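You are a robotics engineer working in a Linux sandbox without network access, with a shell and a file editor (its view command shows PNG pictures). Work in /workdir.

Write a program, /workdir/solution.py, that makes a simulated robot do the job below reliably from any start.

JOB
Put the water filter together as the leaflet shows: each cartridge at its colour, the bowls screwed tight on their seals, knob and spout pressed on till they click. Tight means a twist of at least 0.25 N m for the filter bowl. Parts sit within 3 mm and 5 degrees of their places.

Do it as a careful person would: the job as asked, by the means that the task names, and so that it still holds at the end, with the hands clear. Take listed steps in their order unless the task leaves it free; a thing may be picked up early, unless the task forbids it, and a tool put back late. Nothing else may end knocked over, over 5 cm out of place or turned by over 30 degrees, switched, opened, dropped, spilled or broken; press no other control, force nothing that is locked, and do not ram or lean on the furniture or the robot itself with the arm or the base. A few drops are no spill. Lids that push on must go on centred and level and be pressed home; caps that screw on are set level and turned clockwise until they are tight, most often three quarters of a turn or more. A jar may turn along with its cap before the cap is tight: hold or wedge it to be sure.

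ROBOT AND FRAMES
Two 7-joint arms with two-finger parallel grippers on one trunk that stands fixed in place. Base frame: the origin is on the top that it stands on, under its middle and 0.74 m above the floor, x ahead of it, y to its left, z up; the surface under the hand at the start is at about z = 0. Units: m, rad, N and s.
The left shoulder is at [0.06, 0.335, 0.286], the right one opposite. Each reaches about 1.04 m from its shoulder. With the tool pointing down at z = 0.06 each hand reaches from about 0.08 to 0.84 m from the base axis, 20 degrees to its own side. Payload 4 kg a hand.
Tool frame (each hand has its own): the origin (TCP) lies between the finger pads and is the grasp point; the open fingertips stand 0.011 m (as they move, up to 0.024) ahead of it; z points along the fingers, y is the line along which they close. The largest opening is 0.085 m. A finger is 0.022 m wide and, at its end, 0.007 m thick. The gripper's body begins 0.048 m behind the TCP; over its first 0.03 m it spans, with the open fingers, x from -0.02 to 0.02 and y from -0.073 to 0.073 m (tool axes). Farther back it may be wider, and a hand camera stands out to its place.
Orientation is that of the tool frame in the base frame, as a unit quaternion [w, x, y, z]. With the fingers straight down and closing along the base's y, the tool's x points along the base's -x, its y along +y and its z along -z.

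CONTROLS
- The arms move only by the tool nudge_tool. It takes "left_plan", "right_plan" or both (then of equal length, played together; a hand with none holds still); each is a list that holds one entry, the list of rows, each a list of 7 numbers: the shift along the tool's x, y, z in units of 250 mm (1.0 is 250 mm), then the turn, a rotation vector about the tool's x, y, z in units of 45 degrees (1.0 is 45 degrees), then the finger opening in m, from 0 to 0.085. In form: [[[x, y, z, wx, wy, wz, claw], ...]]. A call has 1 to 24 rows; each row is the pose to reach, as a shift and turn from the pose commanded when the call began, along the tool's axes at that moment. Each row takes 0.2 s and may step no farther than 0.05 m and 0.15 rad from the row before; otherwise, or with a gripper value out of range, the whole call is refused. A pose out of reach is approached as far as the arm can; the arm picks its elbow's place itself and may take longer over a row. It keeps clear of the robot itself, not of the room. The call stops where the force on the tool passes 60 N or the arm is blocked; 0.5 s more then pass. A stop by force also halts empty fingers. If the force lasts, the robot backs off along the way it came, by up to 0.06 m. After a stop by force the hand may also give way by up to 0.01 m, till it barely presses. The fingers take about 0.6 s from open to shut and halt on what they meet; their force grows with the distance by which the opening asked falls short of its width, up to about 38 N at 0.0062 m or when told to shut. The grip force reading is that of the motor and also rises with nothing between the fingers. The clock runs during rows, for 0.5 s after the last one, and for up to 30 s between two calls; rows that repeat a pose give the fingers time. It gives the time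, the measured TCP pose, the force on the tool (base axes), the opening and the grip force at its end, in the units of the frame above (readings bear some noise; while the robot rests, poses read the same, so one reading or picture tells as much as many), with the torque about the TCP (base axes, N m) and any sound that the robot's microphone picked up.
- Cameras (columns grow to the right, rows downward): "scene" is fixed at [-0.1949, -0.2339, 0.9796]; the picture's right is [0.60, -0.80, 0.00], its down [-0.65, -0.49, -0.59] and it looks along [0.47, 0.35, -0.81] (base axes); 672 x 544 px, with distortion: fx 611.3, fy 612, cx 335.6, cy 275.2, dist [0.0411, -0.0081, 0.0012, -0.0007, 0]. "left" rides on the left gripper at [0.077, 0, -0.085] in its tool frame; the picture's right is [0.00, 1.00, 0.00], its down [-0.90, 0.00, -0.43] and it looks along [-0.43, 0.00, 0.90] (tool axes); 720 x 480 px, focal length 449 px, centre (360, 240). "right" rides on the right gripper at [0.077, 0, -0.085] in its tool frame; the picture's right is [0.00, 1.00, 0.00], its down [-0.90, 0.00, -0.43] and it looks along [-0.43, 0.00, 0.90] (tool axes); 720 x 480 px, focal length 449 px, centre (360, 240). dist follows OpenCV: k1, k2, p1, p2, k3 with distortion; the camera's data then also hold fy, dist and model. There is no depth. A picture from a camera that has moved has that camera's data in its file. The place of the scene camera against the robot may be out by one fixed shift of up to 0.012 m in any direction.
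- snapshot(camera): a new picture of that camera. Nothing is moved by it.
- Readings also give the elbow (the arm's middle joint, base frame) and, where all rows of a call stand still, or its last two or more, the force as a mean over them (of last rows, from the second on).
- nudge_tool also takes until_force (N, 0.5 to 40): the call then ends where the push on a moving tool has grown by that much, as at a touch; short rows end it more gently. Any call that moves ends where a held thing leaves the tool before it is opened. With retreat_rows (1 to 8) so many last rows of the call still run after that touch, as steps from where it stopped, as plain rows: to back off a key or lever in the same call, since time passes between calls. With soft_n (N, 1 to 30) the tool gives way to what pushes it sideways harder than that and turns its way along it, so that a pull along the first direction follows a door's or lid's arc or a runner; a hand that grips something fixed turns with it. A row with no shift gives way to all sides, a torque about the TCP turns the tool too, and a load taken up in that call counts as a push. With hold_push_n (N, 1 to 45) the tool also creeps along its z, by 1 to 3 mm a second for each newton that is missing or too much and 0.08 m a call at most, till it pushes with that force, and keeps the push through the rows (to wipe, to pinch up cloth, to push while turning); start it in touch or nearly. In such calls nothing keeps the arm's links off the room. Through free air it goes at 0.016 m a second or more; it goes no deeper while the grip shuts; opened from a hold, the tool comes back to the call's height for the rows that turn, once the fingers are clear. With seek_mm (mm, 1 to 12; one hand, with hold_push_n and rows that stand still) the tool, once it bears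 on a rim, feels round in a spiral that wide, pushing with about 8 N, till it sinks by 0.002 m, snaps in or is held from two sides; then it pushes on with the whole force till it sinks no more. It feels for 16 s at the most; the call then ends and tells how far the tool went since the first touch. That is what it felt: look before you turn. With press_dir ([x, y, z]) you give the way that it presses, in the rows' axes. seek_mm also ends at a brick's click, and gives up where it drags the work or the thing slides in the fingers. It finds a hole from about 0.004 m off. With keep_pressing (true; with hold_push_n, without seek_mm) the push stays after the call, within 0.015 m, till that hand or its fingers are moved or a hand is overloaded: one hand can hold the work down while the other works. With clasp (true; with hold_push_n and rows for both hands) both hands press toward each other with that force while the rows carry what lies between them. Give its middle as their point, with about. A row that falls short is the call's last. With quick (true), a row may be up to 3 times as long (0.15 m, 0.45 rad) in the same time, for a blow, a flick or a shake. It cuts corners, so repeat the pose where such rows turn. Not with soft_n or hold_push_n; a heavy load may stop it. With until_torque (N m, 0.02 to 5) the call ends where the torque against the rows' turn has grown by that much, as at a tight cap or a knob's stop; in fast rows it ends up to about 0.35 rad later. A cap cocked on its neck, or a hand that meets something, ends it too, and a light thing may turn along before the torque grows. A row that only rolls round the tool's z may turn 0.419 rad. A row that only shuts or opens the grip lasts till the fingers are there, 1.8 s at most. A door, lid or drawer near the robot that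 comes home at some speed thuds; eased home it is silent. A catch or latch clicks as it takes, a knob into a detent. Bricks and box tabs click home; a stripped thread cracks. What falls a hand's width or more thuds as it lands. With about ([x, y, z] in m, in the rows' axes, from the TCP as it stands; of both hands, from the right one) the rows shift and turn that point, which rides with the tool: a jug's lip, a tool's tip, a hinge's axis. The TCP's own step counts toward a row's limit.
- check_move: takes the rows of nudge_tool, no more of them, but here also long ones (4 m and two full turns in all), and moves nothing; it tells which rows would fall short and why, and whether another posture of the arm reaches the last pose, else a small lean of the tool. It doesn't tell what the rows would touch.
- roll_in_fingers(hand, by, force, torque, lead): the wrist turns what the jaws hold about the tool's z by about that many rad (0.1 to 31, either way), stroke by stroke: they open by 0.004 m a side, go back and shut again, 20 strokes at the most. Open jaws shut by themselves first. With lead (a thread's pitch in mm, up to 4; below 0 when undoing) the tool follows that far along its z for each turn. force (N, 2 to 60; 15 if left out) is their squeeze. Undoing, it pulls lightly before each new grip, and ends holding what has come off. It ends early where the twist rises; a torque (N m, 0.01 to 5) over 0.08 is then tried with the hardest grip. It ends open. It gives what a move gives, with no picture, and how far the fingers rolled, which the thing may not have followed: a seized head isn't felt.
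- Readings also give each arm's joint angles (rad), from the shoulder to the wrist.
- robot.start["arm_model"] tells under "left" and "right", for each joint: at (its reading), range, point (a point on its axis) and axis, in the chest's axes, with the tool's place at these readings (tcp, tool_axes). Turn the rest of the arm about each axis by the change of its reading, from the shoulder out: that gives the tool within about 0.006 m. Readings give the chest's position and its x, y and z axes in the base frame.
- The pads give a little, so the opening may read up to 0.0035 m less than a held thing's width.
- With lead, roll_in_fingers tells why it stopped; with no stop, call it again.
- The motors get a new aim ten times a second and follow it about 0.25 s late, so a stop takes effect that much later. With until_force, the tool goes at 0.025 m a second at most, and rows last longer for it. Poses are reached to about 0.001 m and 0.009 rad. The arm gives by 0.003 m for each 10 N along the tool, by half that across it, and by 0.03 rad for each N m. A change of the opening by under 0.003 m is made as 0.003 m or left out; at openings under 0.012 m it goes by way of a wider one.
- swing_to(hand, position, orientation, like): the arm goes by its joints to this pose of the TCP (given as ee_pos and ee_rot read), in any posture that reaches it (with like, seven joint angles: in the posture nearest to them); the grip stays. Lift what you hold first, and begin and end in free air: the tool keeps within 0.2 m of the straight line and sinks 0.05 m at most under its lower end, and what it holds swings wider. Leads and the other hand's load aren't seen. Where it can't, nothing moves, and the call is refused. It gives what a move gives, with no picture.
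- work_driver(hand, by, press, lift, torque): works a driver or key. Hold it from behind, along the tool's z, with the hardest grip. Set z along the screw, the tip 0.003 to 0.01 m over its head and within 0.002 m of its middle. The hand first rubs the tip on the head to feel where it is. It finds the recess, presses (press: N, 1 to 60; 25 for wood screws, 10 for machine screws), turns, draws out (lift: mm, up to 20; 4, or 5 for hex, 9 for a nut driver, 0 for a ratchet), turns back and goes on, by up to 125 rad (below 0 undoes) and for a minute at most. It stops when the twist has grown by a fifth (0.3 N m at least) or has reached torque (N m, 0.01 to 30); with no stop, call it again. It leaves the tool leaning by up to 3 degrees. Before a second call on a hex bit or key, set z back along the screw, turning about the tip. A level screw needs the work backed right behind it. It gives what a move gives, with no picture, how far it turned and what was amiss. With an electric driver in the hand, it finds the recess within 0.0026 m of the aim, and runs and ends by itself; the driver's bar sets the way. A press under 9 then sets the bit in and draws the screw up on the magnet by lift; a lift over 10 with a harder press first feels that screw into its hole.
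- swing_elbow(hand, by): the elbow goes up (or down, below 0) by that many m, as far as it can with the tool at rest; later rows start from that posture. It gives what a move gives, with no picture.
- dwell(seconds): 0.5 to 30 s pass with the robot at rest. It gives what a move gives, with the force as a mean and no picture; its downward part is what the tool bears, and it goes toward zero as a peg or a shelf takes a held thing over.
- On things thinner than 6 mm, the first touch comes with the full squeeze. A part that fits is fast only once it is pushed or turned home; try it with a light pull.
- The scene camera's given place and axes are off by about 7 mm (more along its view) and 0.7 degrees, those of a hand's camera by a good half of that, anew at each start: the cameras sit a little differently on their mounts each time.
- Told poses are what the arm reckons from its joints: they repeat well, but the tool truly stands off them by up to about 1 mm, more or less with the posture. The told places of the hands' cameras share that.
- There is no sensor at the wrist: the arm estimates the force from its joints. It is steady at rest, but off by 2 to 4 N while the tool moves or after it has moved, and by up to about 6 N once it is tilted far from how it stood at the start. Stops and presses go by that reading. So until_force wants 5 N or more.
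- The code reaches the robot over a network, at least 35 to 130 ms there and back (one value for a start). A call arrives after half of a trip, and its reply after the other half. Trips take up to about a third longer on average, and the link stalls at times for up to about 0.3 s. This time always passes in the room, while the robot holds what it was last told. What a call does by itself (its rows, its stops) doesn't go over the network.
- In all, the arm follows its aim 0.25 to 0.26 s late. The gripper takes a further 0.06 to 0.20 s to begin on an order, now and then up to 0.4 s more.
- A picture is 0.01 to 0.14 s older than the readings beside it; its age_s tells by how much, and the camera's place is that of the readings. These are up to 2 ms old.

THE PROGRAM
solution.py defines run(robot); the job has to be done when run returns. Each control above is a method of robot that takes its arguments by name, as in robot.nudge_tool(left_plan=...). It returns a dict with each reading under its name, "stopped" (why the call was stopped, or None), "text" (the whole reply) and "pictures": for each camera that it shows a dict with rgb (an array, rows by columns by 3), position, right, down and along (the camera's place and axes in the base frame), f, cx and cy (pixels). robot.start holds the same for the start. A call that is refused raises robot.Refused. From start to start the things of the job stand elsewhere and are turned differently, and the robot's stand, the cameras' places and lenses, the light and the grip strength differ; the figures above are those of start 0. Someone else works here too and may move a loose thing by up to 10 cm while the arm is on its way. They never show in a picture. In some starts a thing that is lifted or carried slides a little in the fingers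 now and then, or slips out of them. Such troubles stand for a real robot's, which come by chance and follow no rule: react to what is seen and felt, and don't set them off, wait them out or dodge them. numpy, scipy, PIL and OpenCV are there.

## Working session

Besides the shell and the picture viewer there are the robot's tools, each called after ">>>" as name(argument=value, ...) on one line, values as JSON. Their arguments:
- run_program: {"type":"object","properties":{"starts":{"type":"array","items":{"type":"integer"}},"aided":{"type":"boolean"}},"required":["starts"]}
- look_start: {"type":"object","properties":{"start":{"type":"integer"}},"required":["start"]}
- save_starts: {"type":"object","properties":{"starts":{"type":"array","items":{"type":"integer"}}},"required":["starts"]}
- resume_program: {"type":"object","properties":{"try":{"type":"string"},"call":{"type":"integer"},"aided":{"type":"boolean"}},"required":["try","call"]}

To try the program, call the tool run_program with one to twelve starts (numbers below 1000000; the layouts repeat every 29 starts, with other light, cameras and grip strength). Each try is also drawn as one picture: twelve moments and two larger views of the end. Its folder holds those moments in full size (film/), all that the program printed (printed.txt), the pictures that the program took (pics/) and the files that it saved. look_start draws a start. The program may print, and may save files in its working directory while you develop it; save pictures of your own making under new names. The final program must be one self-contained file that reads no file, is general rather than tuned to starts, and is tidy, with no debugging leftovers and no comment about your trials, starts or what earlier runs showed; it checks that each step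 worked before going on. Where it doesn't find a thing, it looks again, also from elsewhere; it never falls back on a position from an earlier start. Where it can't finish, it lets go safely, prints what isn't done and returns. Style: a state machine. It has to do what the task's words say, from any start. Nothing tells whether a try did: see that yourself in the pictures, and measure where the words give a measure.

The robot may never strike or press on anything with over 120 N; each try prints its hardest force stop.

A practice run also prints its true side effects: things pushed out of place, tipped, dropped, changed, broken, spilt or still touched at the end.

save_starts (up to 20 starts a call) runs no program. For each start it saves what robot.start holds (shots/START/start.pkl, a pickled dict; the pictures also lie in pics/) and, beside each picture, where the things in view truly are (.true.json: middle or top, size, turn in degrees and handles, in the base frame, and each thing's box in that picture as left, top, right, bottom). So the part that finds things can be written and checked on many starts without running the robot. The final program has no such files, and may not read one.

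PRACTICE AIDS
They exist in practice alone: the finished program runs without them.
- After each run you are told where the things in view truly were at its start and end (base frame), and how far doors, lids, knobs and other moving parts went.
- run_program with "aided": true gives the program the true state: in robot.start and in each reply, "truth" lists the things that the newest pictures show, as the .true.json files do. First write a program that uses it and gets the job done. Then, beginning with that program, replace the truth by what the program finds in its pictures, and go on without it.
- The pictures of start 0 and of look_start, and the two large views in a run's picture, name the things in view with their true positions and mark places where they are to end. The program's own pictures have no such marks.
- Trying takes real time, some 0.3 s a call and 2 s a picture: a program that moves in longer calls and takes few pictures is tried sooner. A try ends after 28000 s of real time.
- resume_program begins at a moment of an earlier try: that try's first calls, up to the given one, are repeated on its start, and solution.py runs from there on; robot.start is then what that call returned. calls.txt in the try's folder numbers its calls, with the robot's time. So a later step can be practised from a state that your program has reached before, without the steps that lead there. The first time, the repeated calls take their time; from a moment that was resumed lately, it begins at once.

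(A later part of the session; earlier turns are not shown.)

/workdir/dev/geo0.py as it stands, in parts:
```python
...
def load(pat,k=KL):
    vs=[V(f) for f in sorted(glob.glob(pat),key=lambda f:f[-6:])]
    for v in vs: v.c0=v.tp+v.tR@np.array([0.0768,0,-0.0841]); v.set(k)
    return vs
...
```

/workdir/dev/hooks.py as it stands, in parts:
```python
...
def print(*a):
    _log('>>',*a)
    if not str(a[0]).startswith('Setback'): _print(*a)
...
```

```bash
cd /workdir; cat src/20_arm.py src/30_views.py
```

```text
# ---------------------------------------------------------------- the arms

FULL_OPENING = 0.085
NO_LOAD = np.zeros((0, 4))
LINK_RADII = np.array([0.055] * 4 + [0.064] + [0.055] * 5)
WRIST_BACK = 0.3095
DETOURS = (0.0, 0.0, 0.15, 0.3, 0.3, 0.5, 0.5)
CAMERA_MOUNT = pose([0.0768, 0.0, -0.0845], lean(-math.asin(0.43)) @ spin(np.pi / 2))
MAST = [Rod([0, 0, 0], [0, 0, 0.05], 0.052), Block(pose(), [-0.12, -0.03, 0.0], [0.06, 0.03, 0.125]),
        Rod([0.0, 0, 0.11], [-0.15, 0, 0.7], 0.024), Block(pose(), [-0.19, -0.08, 0.68], [-0.03, 0.08, 0.93])]


def fingertip(opening):
    """How far the fingertips stand ahead of the TCP."""
    side = max(opening / 2 - 0.0049, 0.0)
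    return min(math.sqrt(0.0571 ** 2 - side ** 2) - 0.032, 0.024)


def hand_balls(opening):
    """Balls (x, y, z, radius) that fill the hand and the wrist; those of the fingertips come first."""
    tip, half = fingertip(opening), opening / 2
    pairs = [(x, half + 0.0035, tip - back, 0.0037) for x in (-0.008, 0.008) for back in (0.0037, 0.014)]
    pairs += [(x, half + 0.007, tip - 0.027, 0.007) for x in (-0.005, 0.005)]
    pairs += [(0.0, half + 0.013, tip - 0.045, 0.016), (0.0, 0.033 + opening / 4, -0.062, 0.021),
              (0.0, 0.018, -0.069, 0.021), (0.0, 0.04, -0.095, 0.024), (0.052, 0.022, -0.17, 0.03)]
    balls = [(x, sign * y, z, r) for x, y, z, r in pairs for sign in (-1, 1)]
    balls += [(0.085, 0.0, -0.1, 0.028), (0.0, 0.0, -0.115, 0.042)]
    balls += [(0.0, 0.0, -back, 0.048) for back in (0.155, 0.205, 0.255, WRIST_BACK)]
    return np.array(balls)


class Chain:
    """The kinematics of one arm, for many postures at once."""

    def __init__(self, model, chest):
        self.rest = np.array(model["at"])
        self.low, self.high = np.array(model["range"]).T
        self.points = carry(chest, model["point"])
        self.axes = unit(np.array(model["axis"]) @ chest[:3, :3].T)
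        self.tool = chest @ pose(model["tcp"], np.array(model["tool_axes"]).T)
        self.shoulder = np.append(self.points[0, :2], self.points[1, 2])
        self.cross = np.swapaxes(np.cross(self.axes[:, None], np.eye(3)), 1, 2)

    def forward(self, joints):
        """The tool's poses, and the joints' points and axes."""
        change = joints - self.rest
        sines, cosines = np.sin(change)[..., None, None], np.cos(change)[..., None, None]
        turns = np.eye(3) + sines * self.cross + (1 - cosines) * (self.cross @ self.cross)
        points, axes = np.empty((2, len(joints), 7, 3))
        rotation, shift = np.eye(3), np.zeros(3)
        for j in range(7):
            points[:, j], axes[:, j] = rotation @ self.points[j] + shift, rotation @ self.axes[j]
            rotation = rotation @ turns[:, j]
            shift = points[:, j] - rotation @ self.points[j]
        return pose(shift, rotation) @ self.tool, points, axes

    def step(self, joints, goals, damping, pull=None):
        """One least-motion step toward the goals, and the error before it."""
        tool, points, axes = self.forward(joints)
        twist = turn_vector(goals[:, :3, :3] @ np.swapaxes(tool[:, :3, :3], 1, 2))
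        error = np.concatenate([origin(goals) - origin(tool), 0.3 * twist], axis=1)
        moves = np.concatenate([np.cross(axes, origin(tool)[:, None] - points), 0.3 * axes], axis=2)
        free = np.zeros_like(joints) if pull is None else pull
        wanted = error - np.einsum("kj,kji->ki", free, moves)
        gram = np.swapaxes(moves, 1, 2) @ moves + damping ** 2 * np.eye(6)
        change = free + (moves @ np.linalg.solve(gram, wanted[..., None]))[..., 0]
        return joints + change / np.maximum(np.abs(change).max(axis=1, keepdims=True) / 0.5, 1.0), norm(error)

    def solve(self, goals):
        """Elbow-up postures for tool poses, and the room left to their joints (negative out of reach)."""
        wrist = origin(goals) - WRIST_BACK * axis(goals)
        joints = np.tile([0.0, 0.4, 0.0, 1.7, 0.0, 1.0, 0.0], (len(goals), 1))
        joints[:, 0] = heading(wrist - self.shoulder) * np.sign(self.axes[0, 2])
        for count in range(26):
            tool, _, axes = self.forward(joints)
            upright = turn(least_turn(axis(tool), axis(goals)))
            roll = turn_vector(goals[:, :3, :3] @ np.swapaxes(upright @ tool[:, :3, :3], 1, 2))
            sense = np.sum(axes[:, 6] * axis(tool), axis=1)
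            joints[:, 6] = wrap(joints[:, 6] + sense * np.sum(roll * axis(goals), axis=1))
            pull = -0.5 * joints * np.eye(7)[2] if count < 20 else None
            joints, error = self.step(joints, goals, 0.03 if count < 12 else 0.008, pull)
        return joints, np.where(error < 0.001, self.room(joints), -1.0)

    def follow(self, joints, paths):
        """The postures that the arm takes along paths (k, n, 4, 4), and how far it falls short."""
        joints = np.broadcast_to(joints, (len(paths), 7))
        postures, short = np.empty(paths.shape[:2] + (7,)), np.empty(paths.shape[:2])
        for i in range(paths.shape[1]):
            for _ in range(3):
                joints, short[:, i] = self.step(joints, paths[:, i], 0.004)
                if short[:, i].max() < 0.0015:
                    break
            postures[:, i] = joints
        return postures, short

    def room(self, joints):
        """How far, in rad, postures are from the nearest end of a joint or from a stretched arm."""
        ends = np.minimum(joints - self.low, self.high - joints).min(axis=-1)
        return np.minimum(ends, (joints[..., 3] - 0.15) / 2)

    def link_balls(self, joints):
        """The centres of balls that fill the upper arm and the forearm."""
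        points = self.forward(joints.reshape(-1, 7))[1]
        shares = np.linspace(0.25, 1.0, 5)[:, None]
        links = [points[:, a, None] + shares * (points[:, b, None] - points[:, a, None]) for a, b in ((1, 3), (3, 5))]
        return np.concatenate(links, axis=1).reshape(joints.shape[:-1] + (10, 3))

    def pedestal(self):
        return Rod(self.shoulder * [1, 1, 0], self.shoulder + 0.05 * UP, 0.052)

    def column(self):
        """The pedestal with the upper arm standing on it."""
        return Rod(self.shoulder * [1, 1, 0], self.shoulder + 0.48 * UP, 0.062)

    def solids(self, joints):
        tool, points, _ = (part[0] for part in self.forward(joints[None]))
        return [self.pedestal(), Rod(points[1], points[3] + 0.05 * unit(points[3] - points[1]), 0.058),
                Rod(points[3], points[5] + 0.04 * unit(points[5] - points[3]), 0.055),
                Rod(points[5], carry(tool, [0, 0, -0.15]), 0.05),
                Block(tool, [-0.04, -0.075, -0.2], [0.11, 0.075, 0.02])]

    def arcs(self, start, goal, long_roll, progress):
        """Poses from start to goal whose wrist circles the shoulder, rolling the short or the long way."""
        wrists = [origin(end) - WRIST_BACK * axis(end) - self.shoulder for end in (start, goal)]
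        bearings, radii = [heading(w) for w in wrists], [norm(w[:2]) for w in wrists]
        first, last = (spin(-bearing) @ end[:3, :3] for bearing, end in zip(bearings, (start, goal)))
        swing = least_turn(first[:, 2], last[:, 2])
        roll = turn_vector((turn(swing) @ first).T @ last)[2]
        roll -= long_roll * math.copysign(2 * np.pi, roll)
        bearing = bearings[0] + progress * wrap(bearings[1] - bearings[0])
        axes = spin(bearing) @ turn(np.multiply.outer(progress, swing)) @ first @ spin(progress * roll)
        radius = radii[0] + progress * (radii[1] - radii[0])
        places = self.shoulder + radius[..., None] * axis(spin(bearing), 0) + WRIST_BACK * axis(axes)
        places[..., 2] = start[2, 3] + progress * (goal[2, 3] - start[2, 3])
        return pose(places, axes)


class Arm:
    """One arm of the robot: its readings and its moves."""

    def __init__(self, rig, name):
        start = rig.reading
        self.rig, self.name = rig, name
        self.chain = Chain(start["arm_model"][name], pose(start["chest position"], np.array(start["chest axes"]).T))
        self.opening = FULL_OPENING
        self.load = NO_LOAD
        self.lens = pose()
        self.parked = False

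    def read(self, quantity):
        return np.array(self.rig.reading[f"{self.name}_{quantity}"], float)

    @property
    def tool(self):
        return pose(self.read("ee_pos"), Rotation.from_quat(np.roll(self.read("ee_rot"), -1)).as_matrix())

    @property
    def joints(self):
        return self.read("joint angles")

    @property
    def width(self):
        return float(self.read("grip_width"))

    @property
    def other(self):
        return self.rig.arms[HANDS[1 - HANDS.index(self.name)]]

    def rows(self, poses):
        relative = inverse(self.tool) @ poses
        twists = turn_vector(relative[:, :3, :3])
        for i in range(1, len(twists)):
            around = twists[i] - 2 * np.pi * unit(twists[i])
            if norm(around - twists[i - 1]) < norm(twists[i] - twists[i - 1]):
                twists[i] = around
        table = np.column_stack([origin(relative) / 0.25, twists / (np.pi / 4), np.full(len(poses), self.opening)])
        return {f"{self.name}_plan": [table.tolist()]}

    def command(self, control, **arguments):
        try:
            reply = getattr(self.rig.robot, control)(**arguments)
        except self.rig.robot.Refused as refusal:
            raise Refusal(f"{control} was refused: {refusal}") from None
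        if "left_ee_pos" in reply:
            self.rig.reading = reply
        self.rig.clicks += any(sound in str(reply.get("heard")) for sound in ("snap", "click"))
        if len(self.load) and "left the tool" in str(reply.get("stopped")):
            self.load = NO_LOAD
            raise Slip(f"the part slipped out of the {self.name} hand")
        return reply

    def snapshot(self):
        return View(self.command("snapshot", camera=self.name)["pictures"][self.name], self)

    def nudge(self, poses, **options):
        return self.command("nudge_tool", **self.rows(poses), **options)

    def grip(self, opening):
        self.opening = float(np.clip(opening, 0.0, FULL_OPENING))
        self.nudge(self.tool[None])

    def push(self, force, **options):
        """Creeps straight down until it pushes with that force."""
        self.nudge(np.tile(self.tool, (5, 1, 1)), hold_push_n=force, press_dir=(-self.tool[2, :3]).tolist(), **options)

    def play(self, path, step=0.045, twist=0.135, **options):
        """Goes along a path in even rows; returns the reply of the last call."""
        path = np.concatenate([self.tool[None], path])
        lengths, angles = apart(path[:-1], path[1:])
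        clock = np.append(0.0, np.cumsum(np.maximum(np.maximum(lengths / step, angles / twist), 1e-6)))
        count = math.ceil(clock[-1])
        where = np.interp(np.arange(1, count + 1) * clock[-1] / count, clock, np.arange(len(path)))
        index = np.minimum(where.astype(int), len(path) - 2)
        poses = between(path[index], path[index + 1], where - index)
        for chunk in np.array_split(poses, math.ceil(count / 22)):
            reply = self.nudge(chunk, **options)
            if reply["stopped"] or "out of reach" in reply["text"]:
                break
        return reply

    def slide(self, goal, step=0.03, **options):
        return self.play(goal[None], step, 0.1, **options)

    def glide(self, goal):
        """Goes straight to a pose in free air, unless it is there."""
        distance, angle = apart(self.tool, goal)
        if distance > 0.003 or angle > 0.015:
            self.arrive(self.slide(goal, 0.04), goal, 0.012)

    def settle(self, goal):
        """Goes straight to a pose and takes up what is left over."""
        for _ in range(3):
            self.arrive(self.slide(goal), goal, 0.012)
            distance, angle = apart(self.tool, goal)
            if distance < 0.0006 and angle < 0.006:
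                break

    def feel(self, goal, force=6):
        """Goes slowly toward a pose until it touches something; returns how far short of the pose it ends."""
        reply = self.slide(goal, 0.004, until_force=force)
        if not reply["stopped"]:
            self.arrive(reply, goal)
        return float(apart(self.tool, goal)[0])

    def arrive(self, reply, goal, slack=0.006):
        if reply["stopped"]:
            raise Setback(f"the {self.name} hand was stopped: {reply['stopped']}")
        distance, angle = apart(self.tool, goal)
        if distance > slack or angle > 0.03 + 3 * slack:
            raise Setback(f"the {self.name} hand fell short by {distance:.3f} m and {angle:.2f} rad")

    def neighbours(self):
        """The mast, and the room that the other arm takes when it is parked."""
        other = self.other
        return MAST + (other.chain.solids(other.joints) if other.parked else [other.chain.column()])

    def hand_gap(self, tools, solids, opening=None, load=None):
        """The gap that the hand and its load keep to the solids and to the rest of the robot."""
        balls = np.vstack([hand_balls(self.opening if opening is None else opening),
                           self.load if load is None else load])
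        return clearance(carry(tools, balls[:, :3]), balls[:, 3], solids + self.neighbours() + [self.chain.pedestal()])

    def link_gap(self, postures, solids):
        return clearance(self.chain.link_balls(postures), LINK_RADII, solids + self.neighbours())

    def passable(self, path):
        """Whether the robot itself expects to get along the path."""
        picks = np.unique(np.linspace(0, len(path) - 1, 22).round().astype(int))
        return "fall short" not in self.command("check_move", **self.rows(path[picks]))["text"]

    def feasible(self, joints, paths, solids):
        """The postures along paths (k, n, 4, 4) from a posture, and which of them the arm can take."""
        postures, short = self.chain.follow(joints, paths)
        good = (short < 0.002) & (self.chain.room(postures) > min(0.04, np.min(self.chain.room(joints)) - 0.02))
        good &= self.link_gap(postures, solids) > min(0.005, np.min(self.link_gap(joints, solids)) - 0.002)
        good[:, 1:] &= np.abs(np.diff(postures, axis=1)).max(axis=2) < 0.6
        return postures, good

    def routes(self, start, joints, goal, solids):
        """Yields clear paths of the tool from start to goal with their last postures, the lowest first."""
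        clock = np.linspace(0.0, 1.0, 36)
        hump = np.clip(np.minimum(clock, 1 - clock) / 0.2, 0.0, 1.0)
        progress = np.array([np.clip((clock - a) / (1 - a - b), 0.0, 1.0)
                             for a, b in ((0, 0), (0.2, 0), (0, 0.2), (0.2, 0.2))])
        flat = np.concatenate([self.chain.arcs(start, goal, long_roll, progress) for long_roll in (0, 1)])
        ends = self.hand_gap(np.stack([start, goal]), solids) - 0.002
        away = [norm(origin(flat) - origin(end)) for end in (start, goal)]
        for climb in (0.0, 0.03, 0.06, 0.1, 0.15, 0.21, 0.28, 0.36):
            rise = hump * np.maximum(min(start[2, 3], goal[2, 3]) + climb - flat[..., 2, 3], 0.0)
            if climb and not rise.any():
                continue
            paths = raised(flat, rise)
            needed = np.minimum(0.022, np.minimum(*(end + 0.15 * np.maximum(far, rise - 0.08)
                                                    for end, far in zip(ends, away))))
            paths = paths[(self.hand_gap(paths, solids) >= needed).all(axis=1)]
            if len(paths):
                postures, good = self.feasible(joints, paths, solids)
                effort = np.abs(np.diff(postures, axis=1)).sum(axis=(1, 2))
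                for k in sorted(np.flatnonzero(good.all(axis=1)), key=lambda k: effort[k])[:2]:
                    yield paths[k], postures[k, -1]

    def exits(self, tool, joints, solids):
        """Straight ways from a pose out into free air: the poses and postures at their ends, and their costs."""
        inward = unit((self.chain.shoulder - origin(tool)) * [1, 1, 0])
        ways = unit([UP, -axis(tool), UP - 0.9 * axis(tool), UP + inward, UP - inward])
        lengths = np.array([0.0, 0.02, 0.04, 0.07, 0.1, 0.14, 0.18, 0.23, 0.28])
        tools = shifted(tool, ways[:, None] * lengths[:, None])
        postures, good = self.feasible(joints, tools, solids)
        gaps = self.hand_gap(tools, solids)
        good = np.logical_and.accumulate(good & (gaps > min(gaps[0, 0], 0.01) - 0.002), axis=1) & (gaps > 0.03)
        good[1:, 0] = False
        return tools[good], postures[good], (lengths + 0.05 * np.arange(len(ways))[:, None])[good]

    def swing_way(self, start, joints, goal, solids, detours=DETOURS):
        """A clear swing of the joints: the pose at which it begins, its postures and the pose at its end; or None."""
        upright, room = self.chain.solve(goal[None])
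        outs, firsts, out_costs = self.exits(start, joints, solids)
        ins, lasts, in_costs = self.exits(goal, upright[0], solids)
        pairs, chance = np.argsort(out_costs[:, None] + in_costs, axis=None), np.random.default_rng(0)
        for number, detour in enumerate(detours if room[0] > 0 and len(pairs) else ()):
            i, j = divmod(pairs[np.sort(chance.integers(len(pairs), size=30))] if number else pairs[:20], len(ins))
            vias = (firsts[i] + lasts[j]) / 2 + detour * chance.normal(size=(len(i), 7))
            postures = np.hstack([np.linspace(a, b, 16, axis=1) for a, b in ((firsts[i], vias), (vias, lasts[j]))])
            tools = self.chain.forward(postures.reshape(-1, 7))[0].reshape(len(i), -1, 4, 4)
            clear = (self.hand_gap(tools, solids) > 0.028) & (self.link_gap(postures, solids) > 0.012)
            for k in np.flatnonzero(clear.all(axis=1) & (self.chain.room(vias) > 0.05)):
                return outs[i[k]], [vias[k], lasts[j[k]]][not detour:], ins[j[k]]
        return None

    def has_way(self, start, goal, solids):
        """Whether the arm, standing upright at start, would get to the goal."""
        joints = self.chain.solve(start[None])[0][0]
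        return bool(self.swing_way(start, joints, goal, solids) or next(self.routes(start, joints, goal, solids), None))

    def swing(self, posture):
        """Goes by the joints, in legs short enough to keep to the even way between the two postures."""
        legs = np.linspace(self.joints, posture, math.ceil(np.abs(posture - self.joints)[:6].max()) + 1)[1:]
        for joints, tool in zip(legs, self.chain.forward(legs)[0]):
            turning = np.roll(Rotation.from_matrix(tool[:3, :3]).as_quat(), 1)
            self.arrive(self.command("swing_to", hand=self.name, position=origin(tool).tolist(),
                                     orientation=turning.tolist(), like=joints.tolist()), tool, 0.02)

    def travel(self, goal, solids, detours=DETOURS):
        """Takes the hand to a pose through free air; False if there is no way.

        Along a path of the tool the arm drifts from its upright posture; where it would go too far, it swings instead.
        If the robot refuses a swing, one with a wider detour is tried.
        """
        things, solids = solids, solids + self.other.chain.solids(self.other.joints)
        routes = list(itertools.islice(self.routes(self.tool, self.joints, goal, solids), 2))
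        upright, room = (item[0] for item in self.chain.solve(goal[None]))
        for strict in (True, False):
            for path, posture in routes:
                drifted = abs(posture[2]) > 0.7 or abs(posture[4] - upright[4]) > 1.3
                cramped = self.chain.room(posture) < min(room, 0.3) - 0.08
                if not (strict and (drifted or cramped)) and self.passable(path):
                    self.parked = False
                    self.arrive(self.play(path), goal, 0.04)
                    self.glide(goal)
                    return True
            if strict and (way := self.swing_way(self.tool, self.joints, goal, solids, detours)):
                self.parked = False
                self.glide(way[0])
                try:
                    for posture in way[1]:
                        self.swing(posture)
                except Refusal:
                    return self.travel(goal, things, detours[3:])
                self.glide(way[2])
                self.glide(goal)
                return True
        return False

    def strain(self, tools, solids, opening, load=NO_LOAD, margin=0.002):
        """The cost of holding each row of poses (k, n, 4, 4), endless where it can't be, and the first postures."""
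        cost, postures = np.full(len(tools), np.inf), np.zeros((len(tools), 7))
        wrists = norm(origin(tools) - WRIST_BACK * axis(tools) - self.chain.shoulder)
        able = np.flatnonzero(((wrists > 0.24) & (wrists < 0.74)).all(axis=1))
        gap = self.hand_gap(tools[able], solids, opening, load).min(axis=1)
        able, gap = able[gap > margin], gap[gap > margin]
        if len(able):
            joints, room = self.chain.solve(tools[able, 0])
            rest, short = self.chain.follow(joints, tools[able])
            room = np.minimum(room, np.where(short.max(axis=1) < 0.002, self.chain.room(rest).min(axis=1), -1.0))
            links = self.link_gap(rest, solids).min(axis=1)
            price = 3 * ramp(gap, 0.016, 0.0) + 2 * ramp(room, 0.35, 0.0) + ramp(links, 0.04, 0.0)
            price += self.rig.whim * self.rig.chance.random(len(able))
            cost[able], postures[able] = np.where((room > 0.045) & (links > 0.008), price, np.inf), joints
        return cost, postures


class Rig:
    """The robot with its latest reading. Whim blurs the costs of poses, so that a second try goes another way."""

    def __init__(self, robot):
        self.robot, self.reading, self.clicks = robot, robot.start, 0
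        self.whim, self.chance = 0.0, np.random.default_rng(0)
        self.arms = {name: Arm(self, name) for name in HANDS}


# ---------------------------------------------------------------- pictures

def sample(image, pixels):
    """The picture's values at any stack of pixels; zero outside."""
    flat = np.clip(pixels.reshape(-1, 2), -9.0, 9999.0).astype(np.float32)
    grid = np.resize(flat, (len(flat) // 512 + 1, 512, 2))
    values = cv2.remap(image, grid, None, cv2.INTER_LINEAR)
    return values.reshape((-1,) + image.shape[2:])[:len(flat)].reshape(pixels.shape[:-1] + image.shape[2:])


def finger_hulls(opening):
    """Corner points, in the tool's frame, of the fingers and the links that carry them."""
    tip, half = fingertip(opening), opening / 2
    pad = [(0.0115, half + out, tip - back) for out in (-0.001, 0.0085) for back in (-0.001, 0.04)]
    heel = [(0.0135, half + out, tip - back)
            for out, back in ((0.0, 0.036), (0.009, 0.012), (0.024, 0.04), (0.0, 0.05))]
    link = [(0.02, half + 0.026, tip - 0.036), (0.02, half - 0.004, tip - 0.036), (0.02, 0.005, -0.062),
            (0.02, 0.075, -0.055)]
    return [np.array([(a * x, b * y, z) for x, y, z in hull for a in (-1, 1)])
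            for hull in (pad, heel, link) for b in (-1, 1)]


def colour_layers(rgb):
    """Brightness against the table's wood, and for each colour how far each pixel has it (0 to 1)."""
    red, green, blue = np.moveaxis(np.log(rgb), 2, 0)
    tints = np.dstack([red - blue, red + blue - 2 * green, (red + green + blue) / 3])
    wooden = (tints[::4, ::4, 0] > 0.38) & (np.abs(tints[::4, ::4, 1]) < 0.2)
    wood = np.median(tints[::4, ::4][wooden], axis=0) if wooden.sum() > 200 else np.float32([0.57, 0.0, 4.6])
    neutral = float(np.clip(wood[0] - 0.4, 0.1, 0.3))
    cold = (wood[0] - tints[..., 0]) / (wood[0] - neutral)
    purple, light = tints[..., 1] - wood[1], tints[..., 2] - wood[2]
    pigment = (1 - cold) * np.exp(light)
    layers = {"red": ramp(purple, 0.15, 0.45) * ramp(-cold, 0.0, 0.3),
              "green": ramp(-purple, 0.2, 0.6) * ramp(green - red, -0.05, 0.1)}
    layers["blue"] = ramp(blue - red + neutral, 0.22, 0.45) * (1 - layers["green"])
    plain = 1 - np.max(list(layers.values()), axis=0)
    layers["grey"] = plain * ramp(cold, 0.2, 0.55) * ramp(pigment, 0.6, 0.35)
    layers["bright"] = ramp(light, -1.2, 1.2)
    glint = cv2.morphologyEx(blue, cv2.MORPH_TOPHAT, cv2.getStructuringElement(cv2.MORPH_ELLIPSE, (15, 15)))
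    layers["streak"] = ramp(glint, 0.15, 0.5)
    return light, layers


class View:
    """One picture of a hand's camera."""

    def __init__(self, picture, arm):
        axes = Rotation.from_matrix(np.array([picture[key] for key in ("right", "down", "along")]).T).as_matrix()
        self.told, self.arm, self.tool, self.opening = pose(picture["position"], axes), arm, arm.tool, arm.width
        self.focal, self.centre = picture["f"], np.array([picture["cx"], picture["cy"]]) - 0.5
        self.robot = MAST + [arm.chain.pedestal()] + arm.other.chain.solids(arm.other.joints)
        self.rgb = cv2.GaussianBlur(picture["rgb"].astype(np.float32), (0, 0), 0.7)
        self.light, self.layers = colour_layers(cv2.GaussianBlur(self.rgb, (0, 0), 0.7) + 6)

    @property
    def camera(self):
        return self.told @ self.arm.lens

    def move(self, change):
        """Takes the view over into another measure of the room."""
        self.told, self.tool = change @ self.told, change @ self.tool

    def pixels(self, seen):
        """The pixels of points given in the camera's frame."""
        return seen[..., :2] / np.maximum(seen[..., 2:], 0.005) * self.focal + self.centre

    def project(self, points):
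        return self.pixels(carry(inverse(self.camera), points))

    def at_height(self, pixels, height):
        """The points at that height that the pixels show."""
        rays = np.column_stack([(pixels - self.centre) / self.focal, np.ones(len(pixels))]) @ self.camera[:3, :3].T
        return origin(self.camera) + rays * (height - self.camera[2, 3]) / np.minimum(rays[:, 2:], -0.05)

    def clear(self, solids=()):
        """One where neither the robot nor any of the solids is in the picture, else zero."""
        mask = np.ones(self.light.shape, np.float32)
        hulls = [carry(self.tool, hull) for hull in finger_hulls(self.opening)]
        for hull in hulls + [solid.corners() for solid in self.robot + list(solids)]:
            seen = carry(inverse(self.camera), hull)
            front, behind = seen[seen[:, 2] > 0.01], seen[seen[:, 2] <= 0.01]
            shares = (front[:, None, 2:] - 0.01) / (front[:, None, 2:] - behind[:, 2:])
            seen = np.vstack([front, (front[:, None] + shares * (behind - front[:, None])).reshape(-1, 3)])
            if len(seen):
                cv2.fillConvexPoly(mask, cv2.convexHull(np.clip(self.pixels(seen), -3e4, 3e4).astype(np.int32)), 0.0)
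        return cv2.erode(mask, np.ones((7, 7), np.uint8), borderValue=0.0)

    def shows(self, points, margin):
        """Which of the points are in the picture with that much around them."""
        room = cv2.distanceTransform(self.clear().astype(np.uint8), cv2.DIST_L2, 3)
        return sample(room, self.project(points)) * norm(points - origin(self.camera)) > margin * self.focal
```

```bash
cd /workdir; cat dev/hooks.py dev/o_cap.py dev/o_d1.py dev/o_drop.py dev/data.py dev/c3.py dev/c6.py dev/sb.sh; ls runs | tail -30
```

```text
# ======== development hooks
import pickle as _pk, functools as _ft, time as _tm, traceback as _tb
_S={'n':0,'truth':[],'job':None,'state':'','meta':[]}
_LOG=open('log.txt','w')
def _log(*a): _print('%6.1f'%_S['job'].rig.reading['clock'],*a,flush=True,file=_LOG)
import builtins as _b
_print=_b.print
def print(*a):
    _log('>>',*a)
    if not str(a[0]).startswith('Setback'): _print(*a)
def _mm(v,d=1): return (np.asarray(v)*1000).round(d).tolist()
def _err(kind,frame):
    c=carry(frame,[0.0285,0,0.0755] if kind is SPOUT else kind.middle)
    tt=[t for t in _S['truth'] if kind.name in t['name']]
    if not tt: return 'at %s tilt %.0f'%(_mm(c,0),np.degrees(slant(frame)))
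    t=min(tt,key=lambda t:norm(c-t['centre']))
    s='err %s tilt %.0f/%s'%(_mm(c-t['centre']),np.degrees(slant(frame)),t['tilt'])
    if kind is BOWL and 60<t['tilt']<120: s+=' yawerr %.0f'%np.degrees(wrap(heading(axis(frame))-np.radians(t['yaw']-90)))
    if kind is SPOUT: s+=' yawerr %.0f'%np.degrees(wrap(heading(axis(frame,0))-np.radians(t['yaw']-90)))
    return s
_cmd=Arm.command
def _command(self,control,**k):
    r=_cmd(self,control,**k)
    if control=='snapshot':
        _S['truth']=r.get('truth') or []; p=r['pictures'][self.name]; j=_S['job']
        _S['meta'].append(dict(hand=self.name,pic={a:b for a,b in p.items() if a!='rgb'},truth=_S['truth'],state=_S['state'],lens=self.lens,step=j.step and j.step.name,
            grasp=j.move and j.move.grasp,heads={a.name:h for a,h in j.heads.items()},leaflet=j.scene.leaflet,board=j.scene.board,parts=[(q.kind.name,q.frame,q.seated) for q in j.scene.parts],
            last={a:b for a,b in self.rig.reading.items() if a not in('pictures','text','truth','arm_model')}))
        _pk.dump(_S['meta'],open('meta.pkl','wb'))
    elif control=='swing_to': _S['swings']=_S.get('swings',0)+1; _log('   swing',r['stopped'] or '')
    elif control=='roll_in_fingers': _log('  roll',r.get('fingers rolled'),r.get('stopped'),'z',_mm(self.tool[2,3]),r.get('heard',''))
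    elif control=='nudge_tool':
        if 'hold_push_n' in k: _log('  push',k['hold_push_n'],'z',_mm(self.tool[2,3]),r[self.name+'_contact_force'],r.get('heard',''),r['stopped'] or '')
        elif r.get('heard') or 'out of reach' in r['text'] or (r['stopped'] and 'as much as' not in r['stopped']): _log('  !!',r.get('heard',''),r['stopped'],'reach' if 'out of reach' in r['text'] else '')
    elif control=='check_move' and 'fall short' in r['text']: _log('  check_move:',r['text'][:160].replace('\n',' '))
    return r
Arm.command=_command
def _wrap(name):
    f=getattr(Job,name)
    @_ft.wraps(f)
    def g(self):
        _S['job']=self; _S['state']=name; t=_tm.process_time()
        if name not in('choose',): _log(name,'[%s]'%(self.step and self.step.name) if name in('examine','screw','snap_on') else '','#%d'%len(_S['meta']))
        r=f(self)
        if name in('take_stock','look_closer'):
            for a in self.arms: _log('  ',a.name,'head',_mm(origin(self.heads[a])),np.degrees(heading(axis(self.heads[a],0))).round(2),'lens',_mm(origin(a.lens)),_mm(turn_vector(a.lens[:3,:3])))
        if name in('take_stock','search'): _log('   lost',[p.kind.name for p in self.scene.lost()])
        if name=='take_stock' and 'ONLY' in globals(): self.steps=[q for q in self.steps if ONLY(q)]
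        if name=='examine' and self.step.part.frame is not None: _log('  ',_err(self.step.kind,self.step.part.frame))
        if name=='plan':
            m=self.move; _log('  ',m.arm.name,'hold',_mm(origin(m.grasp),0),'tilt %.0f'%np.degrees(np.arctan2(-m.grasp[0,2],-m.grasp[2,2])),'on head' if self.on_head(m.target) else 'STAGING %s'%_mm(origin(m.target),0),'cpu %.1f'%(_tm.process_time()-t))
        if name=='pick': _log('   width',self.move.arm.width,self.move.arm.read('finger_force'))
        return r
    setattr(Job,name,g)
for _n in ('survey','take_stock','look_closer','search','choose','examine','loosen','plan','pick','bring','lower','shed','check','screw','unscrew','snap_on','recover','finish'): _wrap(_n)
_fih=fit_in_hand
def fit_in_hand(views,tool,kind,frame,taken):
    r=_fih(views,tool,kind,frame,taken); _log('   hand',[v.arm.name[0] for v in views],'expected',_err(kind,frame),'fitted',_err(kind,r)); return r
_feel=Arm.feel
def _f(self,goal,*a,**k):
    r=_feel(self,goal,*a,**k); _log('   feel short %.1f z %.1f'%(r*1000,self.tool[2,3]*1000)); return r
Arm.feel=_f
_refit=refit
def refit(views,kind,frame,reach,*a,**k):
    r=_refit(views,kind,frame,reach,*a,**k)
    if reach<0.0065: _log('   refit',len(views),'share %.2f moved %.1f'%(r[1],1000*norm(origin(r[0])-origin(frame))),_err(kind,r[0]))
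    return r
_sits=sits
def sits(view,kind,home,solids):
    global fit
    f0=fit
    def g(*a,**k):
        r=f0(*a,**k); _log('   sits share %.2f moved %.1f %.1f'%(r[1],1000*apart(r[0],a[2])[0],np.degrees(apart(r[0],a[2])[1])),'home',_err(kind,home)); return r
    fit=g
    try: return _sits(view,kind,home,solids)
    finally: fit=f0
_measure=measure
def measure(views,kind,frame,solids):
    r=_measure(views,kind,frame,solids); _log('   measure',len(views),'%.2f'%r[0],'' if r[2] else 'UNSURE'); return r
_hangs=hangs
def hangs(view,board,height):
    global fit_board
    f0=fit_board; q=[]
    def g(*a,**k):
        r=f0(*a,**k); q.append(round(float(r[1]),2)); return r
    fit_board=g
    try: r=_hangs(view,board,height)
    finally: fit_board=f0
    _log('   hangs',r,q,[(t['centre'],t['tilt']) for t in _S['truth'] if 'board' in t['name']]); return r
_lose=Scene.lose
def lose(self,part,place=None):
    _log('   LOSE',part.kind.name,_err(part.kind,part.frame) if part.frame is not None else ''); _lose(self,part,place)
Scene.lose=lose
_run=run
def run(robot):
    import os; _print(os.getcwd(),file=_LOG)
    _pk.dump({k:v for k,v in robot.start.items() if k!='pictures'},open('start.pkl','wb'))
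    try: _run(robot)
    except Exception: _log(_tb.format_exc()); _print('CRASH',_tb.format_exc()[-300:])
    _print('setbacks',_S['job'].setbacks)
_off=offset_from
def offset_from(view,kind,frame,solids):
    r=_off(view,kind,frame,solids); _log('   offset',None if r is None else _mm(r),_err(kind,shifted(frame,0 if r is None else r))); return r
MOST_TRIES=5
_choose=Job.choose
def choose(self):
    return self.finish if self.rig.reading['clock']>2000 else _choose(self)
Job.choose=choose
_look=Job.look
def look(self,*a,**k):
    if _S['state']=='search' and _S.get('looks',0)>30: raise Setback('dev cap')
    r=_look(self,*a,**k)
    if _S['state']=='search': _S['looks']=_S.get('looks',0)+1
    return r
Job.look=look
import os as _os,re as _re
_n=int((_re.findall(r'start(\d+)',_os.getcwd()) or [0])[0])
_w=['lift',0.5,'over',0.8,0.3,'over'][(_n//2)%6]
if _n%2:
    ONLY=lambda q:q.kind in(KNOB,SPOUT)
    ONLY=lambda q:q.kind is SPOUT; _DROPSEL=lambda r:[('spout',_w)]
else:
    _c=['white','green','black'][(_n//2+_n//6)%3]
    ONLY=lambda q:_c in q.name
    _DROPSEL=lambda r:[('seal',_w),('cartridge',_w),('bowl',_w)]
    if _n%4==0:
        _cmd3=Arm.command
        def _c3(self,control,**k):
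            if control=='roll_in_fingers' and not _S.get('faked'):
                _S['faked']=1; return {**_cmd3(self,control,**{**k,'by':7}),'stopped':'twist faked'}
            return _cmd3(self,control,**k)
        Arm.command=_c3
# forced slips: (kind name, when); when: 'lift', a share of the carry, or 'over'
import os as _os
_DROPS=[('spout','lift'),('spout',0.5),('spout','over'),('knob',0.5),('knob','over'),('bowl',0.5),('bowl','over'),('white','over'),('black',0.7),('seal',0.6),('seal','over'),('green',0.4)]
_S['drop']=None
_run2=run
def run(robot):
    p=robot.start['pictures']['scene']['rgb']
    _S['drop']=list(_DROPSEL(robot))
    _run2(robot)
def _slip(job):
    arm=job.move.arm; _S['drop'].pop(0); arm.load=NO_LOAD; arm.grip(HANDLING[job.step.kind].opening+0.01); _log('   FORCED SLIP at',_mm(origin(arm.tool),0)); raise Slip('forced')
def _due(job): return _S['drop'] and _S['drop'][0][0] in job.step.kind.name
_bring=Job.bring
def bring(self):
    if _due(self):
        w=_S['drop'][0][1]; arm=self.move.arm
        if w=='lift': _slip(self)
        if w!='over':
            def play(path,*a,**k):
                del arm.play; Arm.play(arm,path[:max(int(len(path)*w),1)],*a,**k); _slip(self)
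            def swing(posture):
                del arm.swing; Arm.swing(arm,arm.joints+w*(posture-arm.joints)); _slip(self)
            self.park(arm.other); arm.play=play; arm.swing=swing
            try: return _bring(self)
            finally: arm.__dict__.pop('play',None); arm.__dict__.pop('swing',None)
    return _bring(self)
Job.bring=bring
_lower=Job.lower
def lower(self):
    if _due(self): _slip(self)
    return _lower(self)
Job.lower=lower
import sys,glob,pickle,os,time; sys.path.insert(0,'/workdir/dev')
from fake import lib,Fake
from montage import montage
m=lib(); globals().update({k:v for k,v in m.__dict__.items() if not k.startswith('__')})
def rig_of(start):
    class R: 
        class Refused(Exception): pass
    r=R(); r.start=start; return Rig(r)
def rig_for(d):
    n=int(d.rstrip('/').split('start')[-1]); f=d+'/start.pkl'
    return rig_of(pickle.load(open(f if os.path.exists(f) else '/workdir/shots/%d/start.pkl'%(n%29),'rb')))
def load(rig,f):
    D=pickle.load(open(f,'rb')); hand='left' if f[-7]=='l' else 'right'
    rig.reading={**rig.reading,**D['last']}
    v=View(D['pic'],rig.arms[hand]); v.truth=D.get('truth') or []; v.raw=D['pic']['rgb']; v.name=f.split('/')[-1][:-4]
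    return v
def bgr(v): return cv2.cvtColor(v.raw,cv2.COLOR_RGB2BGR)
def layers(v,solids=()):
    L=v.layers; im=np.zeros(v.raw.shape,np.float32)
    for k,c in (('red',(0,0,255)),('green',(0,255,0)),('blue',(255,0,0)),('grey',(130,130,130))): im+=L[k][...,None]*np.array(c,np.float32)
    c=v.clear(solids); im[c==0]=im[c==0]*.5+np.array([70,0,70]); return np.clip(im,0,255).astype(np.uint8)
def dots(im,uv,col=(255,0,255),sc=1):
    for u in np.reshape(uv,(-1,2)):
        if np.all(np.abs(u)<5000): cv2.circle(im,(int(round((u[0]+.5)*sc-.5)),int(round((u[1]+.5)*sc-.5))),0 if sc==1 else 1,col,-1)
    return im
def run_views(d,which=None):
    """views of a logged try, with the final lenses"""
    d=glob.glob('/workdir/runs/'+d+'*')[0]; r=rig_for(d); M=pickle.load(open(d+'/meta.pkl','rb'))
    files=sorted([f for f in glob.glob(d+'/pics/*.png') if not os.path.basename(f).startswith('000_')],key=lambda f:int(os.path.basename(f).split('_')[0]))
    assert len(files)>=len(M),(len(files),len(M))
    for x in M: r.arms[x['hand']].lens=x['lens']
    for i,(x,f) in enumerate(zip(M,files)):
        if which is None or (which(x) if callable(which) else i in which):
            r.reading={**r.reading,**x['last']}; rgb=cv2.cvtColor(cv2.imread(f),cv2.COLOR_BGR2RGB)
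            v=View({**x['pic'],'rgb':rgb},r.arms[x['hand']]); v.raw=rgb; v.truth=x['truth']; v.meta=x; v.name='%s#%d'%(d.split('/')[-1],i); v.index=i
            yield v
from data import *
KINDS={k.name:k for k in [SEAL,*CARTRIDGES.values(),BOWL,KNOB,SPOUT]}
def crop(v,k,f,sc=3,size=(320,320),outl=None):
    im=cv2.resize(bgr(v),None,fx=sc,fy=sc,interpolation=cv2.INTER_CUBIC)
    _,px,nn,l=trace(v,outl or k.details,f[None]); dots(im,px[l>0],(255,0,255),sc)
    c=(np.median(px[l>0],axis=0)*sc).astype(int); w,h=size; c=np.clip(c,[w//2,h//2],[720*sc-w//2,480*sc-h//2])
    out=im[c[1]-h//2:c[1]+h//2,c[0]-w//2:c[0]+w//2].copy(); cv2.putText(out,v.name[-8:],(3,14),0,.5,(0,255,255),1); return out
def part_of(v):
    k=[k for k in KINDS.values() if v.meta['step'].startswith(k.name)][0]; return k
if __name__=='__main__':
    ims=[]
    for v in run_views('028_start116',[56,57,58,59,60,61]):
        k=part_of(v)
        f=v.tool@inverse(v.meta['grasp']) if v.meta['state']=='lower' else [f for n,f,s in v.meta['parts'] if n==k.name][0]
        if v.meta['state']!='lower': f,q=refit([v],k,f,.004,resting=True); print(q)
        ims.append(crop(v,k,f,3 if v.meta['state']!='lower' else 2,(480,480)))
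    montage(ims,3,1,'/workdir/view/m.png')
from c3 import *
ims=[]
for a in sys.argv[1:]:
    d,ii=a.split(':')
    for v in run_views(d,[int(i) for i in ii.split(',')]):
        im=bgr(v); cv2.putText(im,v.name[-8:]+' '+v.meta['state'],(3,18),0,.6,(0,255,255),2); ims.append(im)
montage(ims,3 if len(ims)>4 else 2,0.7 if len(ims)>4 else 1,'/workdir/view/m.png')
for d in /workdir/runs/$1*; do echo "== $(basename $d)"; awk '/\[.*\] #/{s=$0; sub(/.*\[/,"",s); sub(/\].*/,"",s)} /#[0-9]+$/{n=$NF} /LOSE|FORCED|UNSURE|hangs True|>> [^N]|!!|STAGING|Trace|Error|lost \[.+\]/{ if ($0 !~ /put together/) print substr($0,1,150) "  {" s " " n "}"}' $d/log.txt; done
052_start239
053_start239
054_start239
055_start239
056_start239
057_start406
057_start407
057_start408
057_start409
057_start410
057_start411
057_start412
057_start413
057_start414
057_start415
057_start416
057_start417
058_start416
059_start421
059_start423
059_start425
059_start427
059_start429
059_start431
059_start433
059_start435
059_start437
059_start439
059_start441
059_start443
```

```bash
cd /workdir; for d in runs/059*; do echo "== $d"; grep -n -A14 "FORCED" $d/log.txt | cut -c1-150; python - <<E
import pickle
M=pickle.load(open('$d/meta.pkl','rb'))
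for x in M[::-1]:
    t=[t for t in x['truth'] if 'spout' in t['name']]
    if t: print(len(M),t[0]); break
E
done 2>&1 | cut -c1-330 | head -230
```

```text
== runs/059_start421
39: 179.8    FORCED SLIP at [248.0, 101.0, 188.0]
40- 179.8 >> Setback in bring: forced.
41- 179.8    LOSE spout err [1.3, -8.4, -34.0] tilt 2/6 yawerr -2
42- 179.8 recover  #21
43- 181.4 search  #21
44- 185.2    lost []
45- 185.2 examine [spout] #23
46- 192.1    measure 2 0.67 
47- 192.1    err [-0.6, -0.8, -1.2] tilt 93/93 yawerr 179
48- 192.1 plan  #25
49- 192.1 >> Setback in plan: no hand can bring the spout to its place.
50- 192.1 recover  #25
51- 194.8 examine [spout] #25
52- 201.2    measure 2 0.65 
53- 201.2    err [0.6, -0.0, -1.2] tilt 93/93 yawerr 179
31 {'name': 'spout', 'centre': [0.286, 0.061, 0.008], 'size': [0.017, 0.074, 0.151], 'yaw': 112.0, 'tilt': 93, 'foot_top_z': [-0.005, 0.02]}
== runs/059_start423
38: 196.1    FORCED SLIP at [296.0, -40.0, 199.0]
39- 196.1 >> Setback in bring: forced.
40- 196.1    LOSE spout err [0.7, -10.7, -34.0] tilt 2/7 yawerr -1
41- 196.1 recover  #25
42- 197.7 search  #25
43- 202.3    lost []
44- 202.3 examine [spout] #27
45- 214.0    measure 2 0.70 
46- 214.0    err [-1.2, 1.7, -1.2] tilt 93/93 yawerr 178
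47- 214.0 plan  #29
48- 214.0 >> Setback in plan: no hand can bring the spout to its place.
49- 214.0 recover  #29
50- 216.4 examine [spout] #29
51- 222.3    measure 2 0.77 
52- 222.3    err [-1.1, 1.6, -1.2] tilt 93/93 yawerr 178
35 {'name': 'spout', 'centre': [0.252, -0.122, 0.008], 'size': [0.017, 0.074, 0.151], 'yaw': 92.0, 'tilt': 93, 'foot_top_z': [-0.005, 0.02]}
== runs/059_start425
44: 179.0    FORCED SLIP at [304.0, -84.0, 209.0]
45- 179.0 >> Setback in lower: forced.
46- 179.0    LOSE spout err [-0.7, -11.2, -34.0] tilt 2/6 yawerr -0
47- 179.0 recover  #21
48- 179.7 search  #21
49- 190.8    swing 
50- 193.9    swing 
51- 215.3    lost []
52- 215.3 examine [spout] #27
53- 221.4    measure 2 0.28 
54- 226.4    measure 3 0.24 
55- 232.3    measure 4 0.27 
56- 232.3    LOSE spout err [48.6, -17.3, 72.4] tilt 0/95 yawerr 9
57- 232.3 >> Setback in examine: the pictures of the spout don't agree.
58- 232.3 recover  #31
61 {'name': 'spout', 'centre': [0.237, -0.078, 0.038], 'size': [0.017, 0.074, 0.151], 'yaw': -74.0, 'tilt': 95, 'foot_top_z': [0.002, 0.074]}
== runs/059_start427
32: 153.8    FORCED SLIP at [394.0, -35.0, 209.0]
33- 153.8 >> Setback in bring: forced.
34- 153.8    LOSE spout err [-1.1, -8.9, -22.0] tilt 2/5 yawerr -1
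35- 153.8 recover  #19
36- 154.5 search  #19
37- 177.1    lost []
38- 177.1 examine [spout] #23
39- 189.7    measure 2 0.64 
40- 189.7    err [1.3, 2.2, -12.2] tilt 93/94 yawerr 99
41- 189.7 plan  #25
42- 189.7 >> Setback in plan: no hand can bring the spout to its place.
43- 189.7 recover  #25
44- 191.4 examine [spout] #25
45- 196.7    measure 2 0.71 
46- 196.7    err [-0.5, 3.3, -12.2] tilt 93/94 yawerr 99
32 {'name': 'spout', 'centre': [0.359, -0.081, 0.019], 'size': [0.017, 0.074, 0.151], 'yaw': 76.0, 'tilt': 94, 'foot_top_z': [-0.01, 0.047]}
== runs/059_start429
45: 185.5    FORCED SLIP at [229.0, -40.0, 192.0]
46- 185.5 >> Setback in bring: forced.
47- 185.5    LOSE spout err [4.0, -10.6, -34.0] tilt 2/6 yawerr 1
48- 185.5 recover  #19
49- 187.2 search  #19
50- 198.4    swing 
51- 201.6    swing 
52- 210.2    swing 
53- 212.9    swing 
54- 222.2    swing 
55- 224.9    swing 
56- 228.2    swing 
57- 243.4    swing 
58- 280.1    swing 
59- 283.2    swing 
50 {'name': 'spout', 'centre': [0.264, -0.092, 0.015], 'size': [0.017, 0.074, 0.151], 'yaw': 30.0, 'tilt': 76, 'foot_top_z': [-0.031, 0.061]}
== runs/059_start431
45: 199.6    FORCED SLIP at [406.0, -36.0, 208.0]
46- 199.6 >> Setback in lower: forced.
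47- 199.6    LOSE spout err [2.9, -13.0, -33.0] tilt 2/6 yawerr 1
48- 199.6 recover  #25
49- 200.4 search  #25
50- 228.7    swing 
51- 231.0    swing 
52- 243.0    swing 
53- 245.8    swing 
54- 271.1    swing 
55- 274.1    swing 
56- 277.0    swing 
57- 291.6    swing 
58- 294.8    swing 
59- 306.9    swing 
50 {'name': 'spout', 'centre': [0.317, 0.049, 0.034], 'size': [0.017, 0.074, 0.151], 'yaw': 8.0, 'tilt': 107, 'foot_top_z': [0.004, 0.065]}
== runs/059_start433
40: 172.2    FORCED SLIP at [195.0, -4.0, 189.0]
41- 172.2 >> Setback in bring: forced.
42- 172.2    LOSE spout err [-3.6, -10.9, -34.0] tilt 2/6 yawerr 0
43- 172.2 recover  #21
44- 173.8 search  #21
45- 185.5    lost []
46- 185.5 examine [spout] #25
47- 195.0    measure 2 0.74 
48- 195.0    err [-0.1, 0.3, -1.2] tilt 93/93 yawerr 180
49- 195.0 plan  #27
50- 195.0 >> Setback in plan: no hand can bring the spout to its place.
51- 195.0 recover  #27
52- 196.5 examine [spout] #27
53- 201.9    measure 2 0.68 
54- 201.9    err [0.4, 1.0, -1.2] tilt 93/93 yawerr 180
33 {'name': 'spout', 'centre': [0.152, -0.043, 0.008], 'size': [0.017, 0.074, 0.151], 'yaw': -115.0, 'tilt': 93, 'foot_top_z': [-0.005, 0.02]}
== runs/059_start435
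40: 157.2    FORCED SLIP at [325.0, 62.0, 219.0]
41- 157.2 >> Setback in bring: forced.
42- 157.2    LOSE spout err [1.2, -7.8, -26.0] tilt 2/4 yawerr 1
43- 157.2 recover  #19
44- 158.1 search  #19
45- 165.2    lost []
46- 165.2 examine [spout] #21
47- 173.5    measure 2 0.65 
48- 173.5    err [-0.6, -0.1, -1.2] tilt 93/93 yawerr 180
49- 173.5 plan  #23
50- 173.5    left hold [-0.0, -18.0, 51.0] tilt -0 on head cpu 0.3
51- 173.5 pick  #23
52- 177.7    offset [0.1, 0.4, -0.0] err [-0.5, 0.2, -1.2] tilt 93/93 yawerr 180
53- 183.6    feel short 0.5 z 25.6
54- 186.0    width 0.0173 45.6
32 {'name': 'spout', 'centre': [0.385, 0.065, 0.111], 'size': [0.017, 0.074, 0.151], 'yaw': -90.0, 'tilt': 0, 'foot_top_z': [0.035, 0.186]}
== runs/059_start437
53: 205.0    FORCED SLIP at [397.0, 6.0, 125.0]
54- 205.0 >> Setback in lower: forced.
55- 205.0    LOSE spout err [0.8, 0.2, -1.2] tilt 93/93 yawerr 179
56- 205.0 recover  #26
57- 207.1 search  #26
58- 214.3    lost []
59- 214.3 examine [spout] #28
60- 222.5    measure 2 0.64 
61- 222.5    err [2.3, 1.7, -1.2] tilt 93/93 yawerr -179
62- 222.5 plan  #30
63- 222.5    right hold [-0.0, 18.0, 51.0] tilt -0 on head cpu 0.3
64- 222.5 pick  #30
65- 234.1    swing 
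66- 238.0    swing 
67- 239.2    offset [-2.6, -0.9, -0.0] err [-0.3, 0.9, -1.2] tilt 93/93 yawerr -179
39 {'name': 'spout', 'centre': [0.385, 0.015, 0.111], 'size': [0.017, 0.074, 0.151], 'yaw': -90.0, 'tilt': 0, 'foot_top_z': [0.035, 0.186]}
== runs/059_start439
44: 170.1    FORCED SLIP at [398.0, -82.0, 208.0]
45- 170.1 >> Setback in bring: forced.
46- 170.1    LOSE spout err [-0.4, -11.0, -34.0] tilt 2/7 yawerr -0
47- 170.1 recover  #19
48- 170.8 search  #19
49- 174.9    swing 
50- 177.1    swing 
51- 204.4    swing 
52- 207.3    swing 
53- 226.2    swing 
54- 229.3    swing 
55- 243.5    swing 
56- 246.5    swing 
57- 274.3    lost []
58- 274.3 examine [spout] #37
55 {'name': 'spout', 'centre': [0.329, -0.069, 0.028], 'size': [0.017, 0.074, 0.151], 'yaw': -148.0, 'tilt': 106, 'foot_top_z': [-0.01, 0.066]}
== runs/059_start441
46: 184.6    FORCED SLIP at [253.0, 29.0, 194.0]
47- 184.6 >> Setback in bring: forced.
48- 184.6    LOSE spout err [2.8, -12.2, -33.0] tilt 2/7 yawerr 2
49- 184.6 recover  #20
50- 186.2 search  #20
51- 192.3    lost []
52- 192.3 examine [spout] #22
53- 205.2    measure 2 0.56 
54- 207.7    measure 3 0.54 
55- 210.5    measure 4 0.54 
56- 210.5    err [1.1, 3.9, -1.2] tilt 93/93 yawerr -179
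57- 210.5 plan  #26
58- 210.5 >> Setback in plan: no hand can bring the spout to its place.
59- 210.5 recover  #26
60- 213.1 examine [spout] #26
36 {'name': 'spout', 'centre': [0.25, -0.044, 0.008], 'size': [0.017, 0.074, 0.151], 'yaw': 107.0, 'tilt': 93, 'foot_top_z': [-0.005, 0.02]}
== runs/059_start443
44: 176.8    FORCED SLIP at [403.0, -36.0, 208.0]
45- 176.8 >> Setback in lower: forced.
46- 176.8    LOSE spout err [-0.8, -10.5, -34.0] tilt 2/6 yawerr -0
47- 176.8 recover  #19
48- 177.7 search  #19
49- 195.5    swing 
50- 199.3    swing 
51- 202.6    swing 
52- 205.8    swing 
53- 215.5    swing 
54- 218.8    swing 
55- 222.9    swing 
56- 226.0    swing 
57- 230.2    swing 
58- 243.6    swing 
54 {'name': 'spout', 'centre': [0.352, -0.033, 0.102], 'size': [0.017, 0.074, 0.151], 'yaw': -88.0, 'tilt': 31, 'foot_top_z': [0.018, 0.186]}
```

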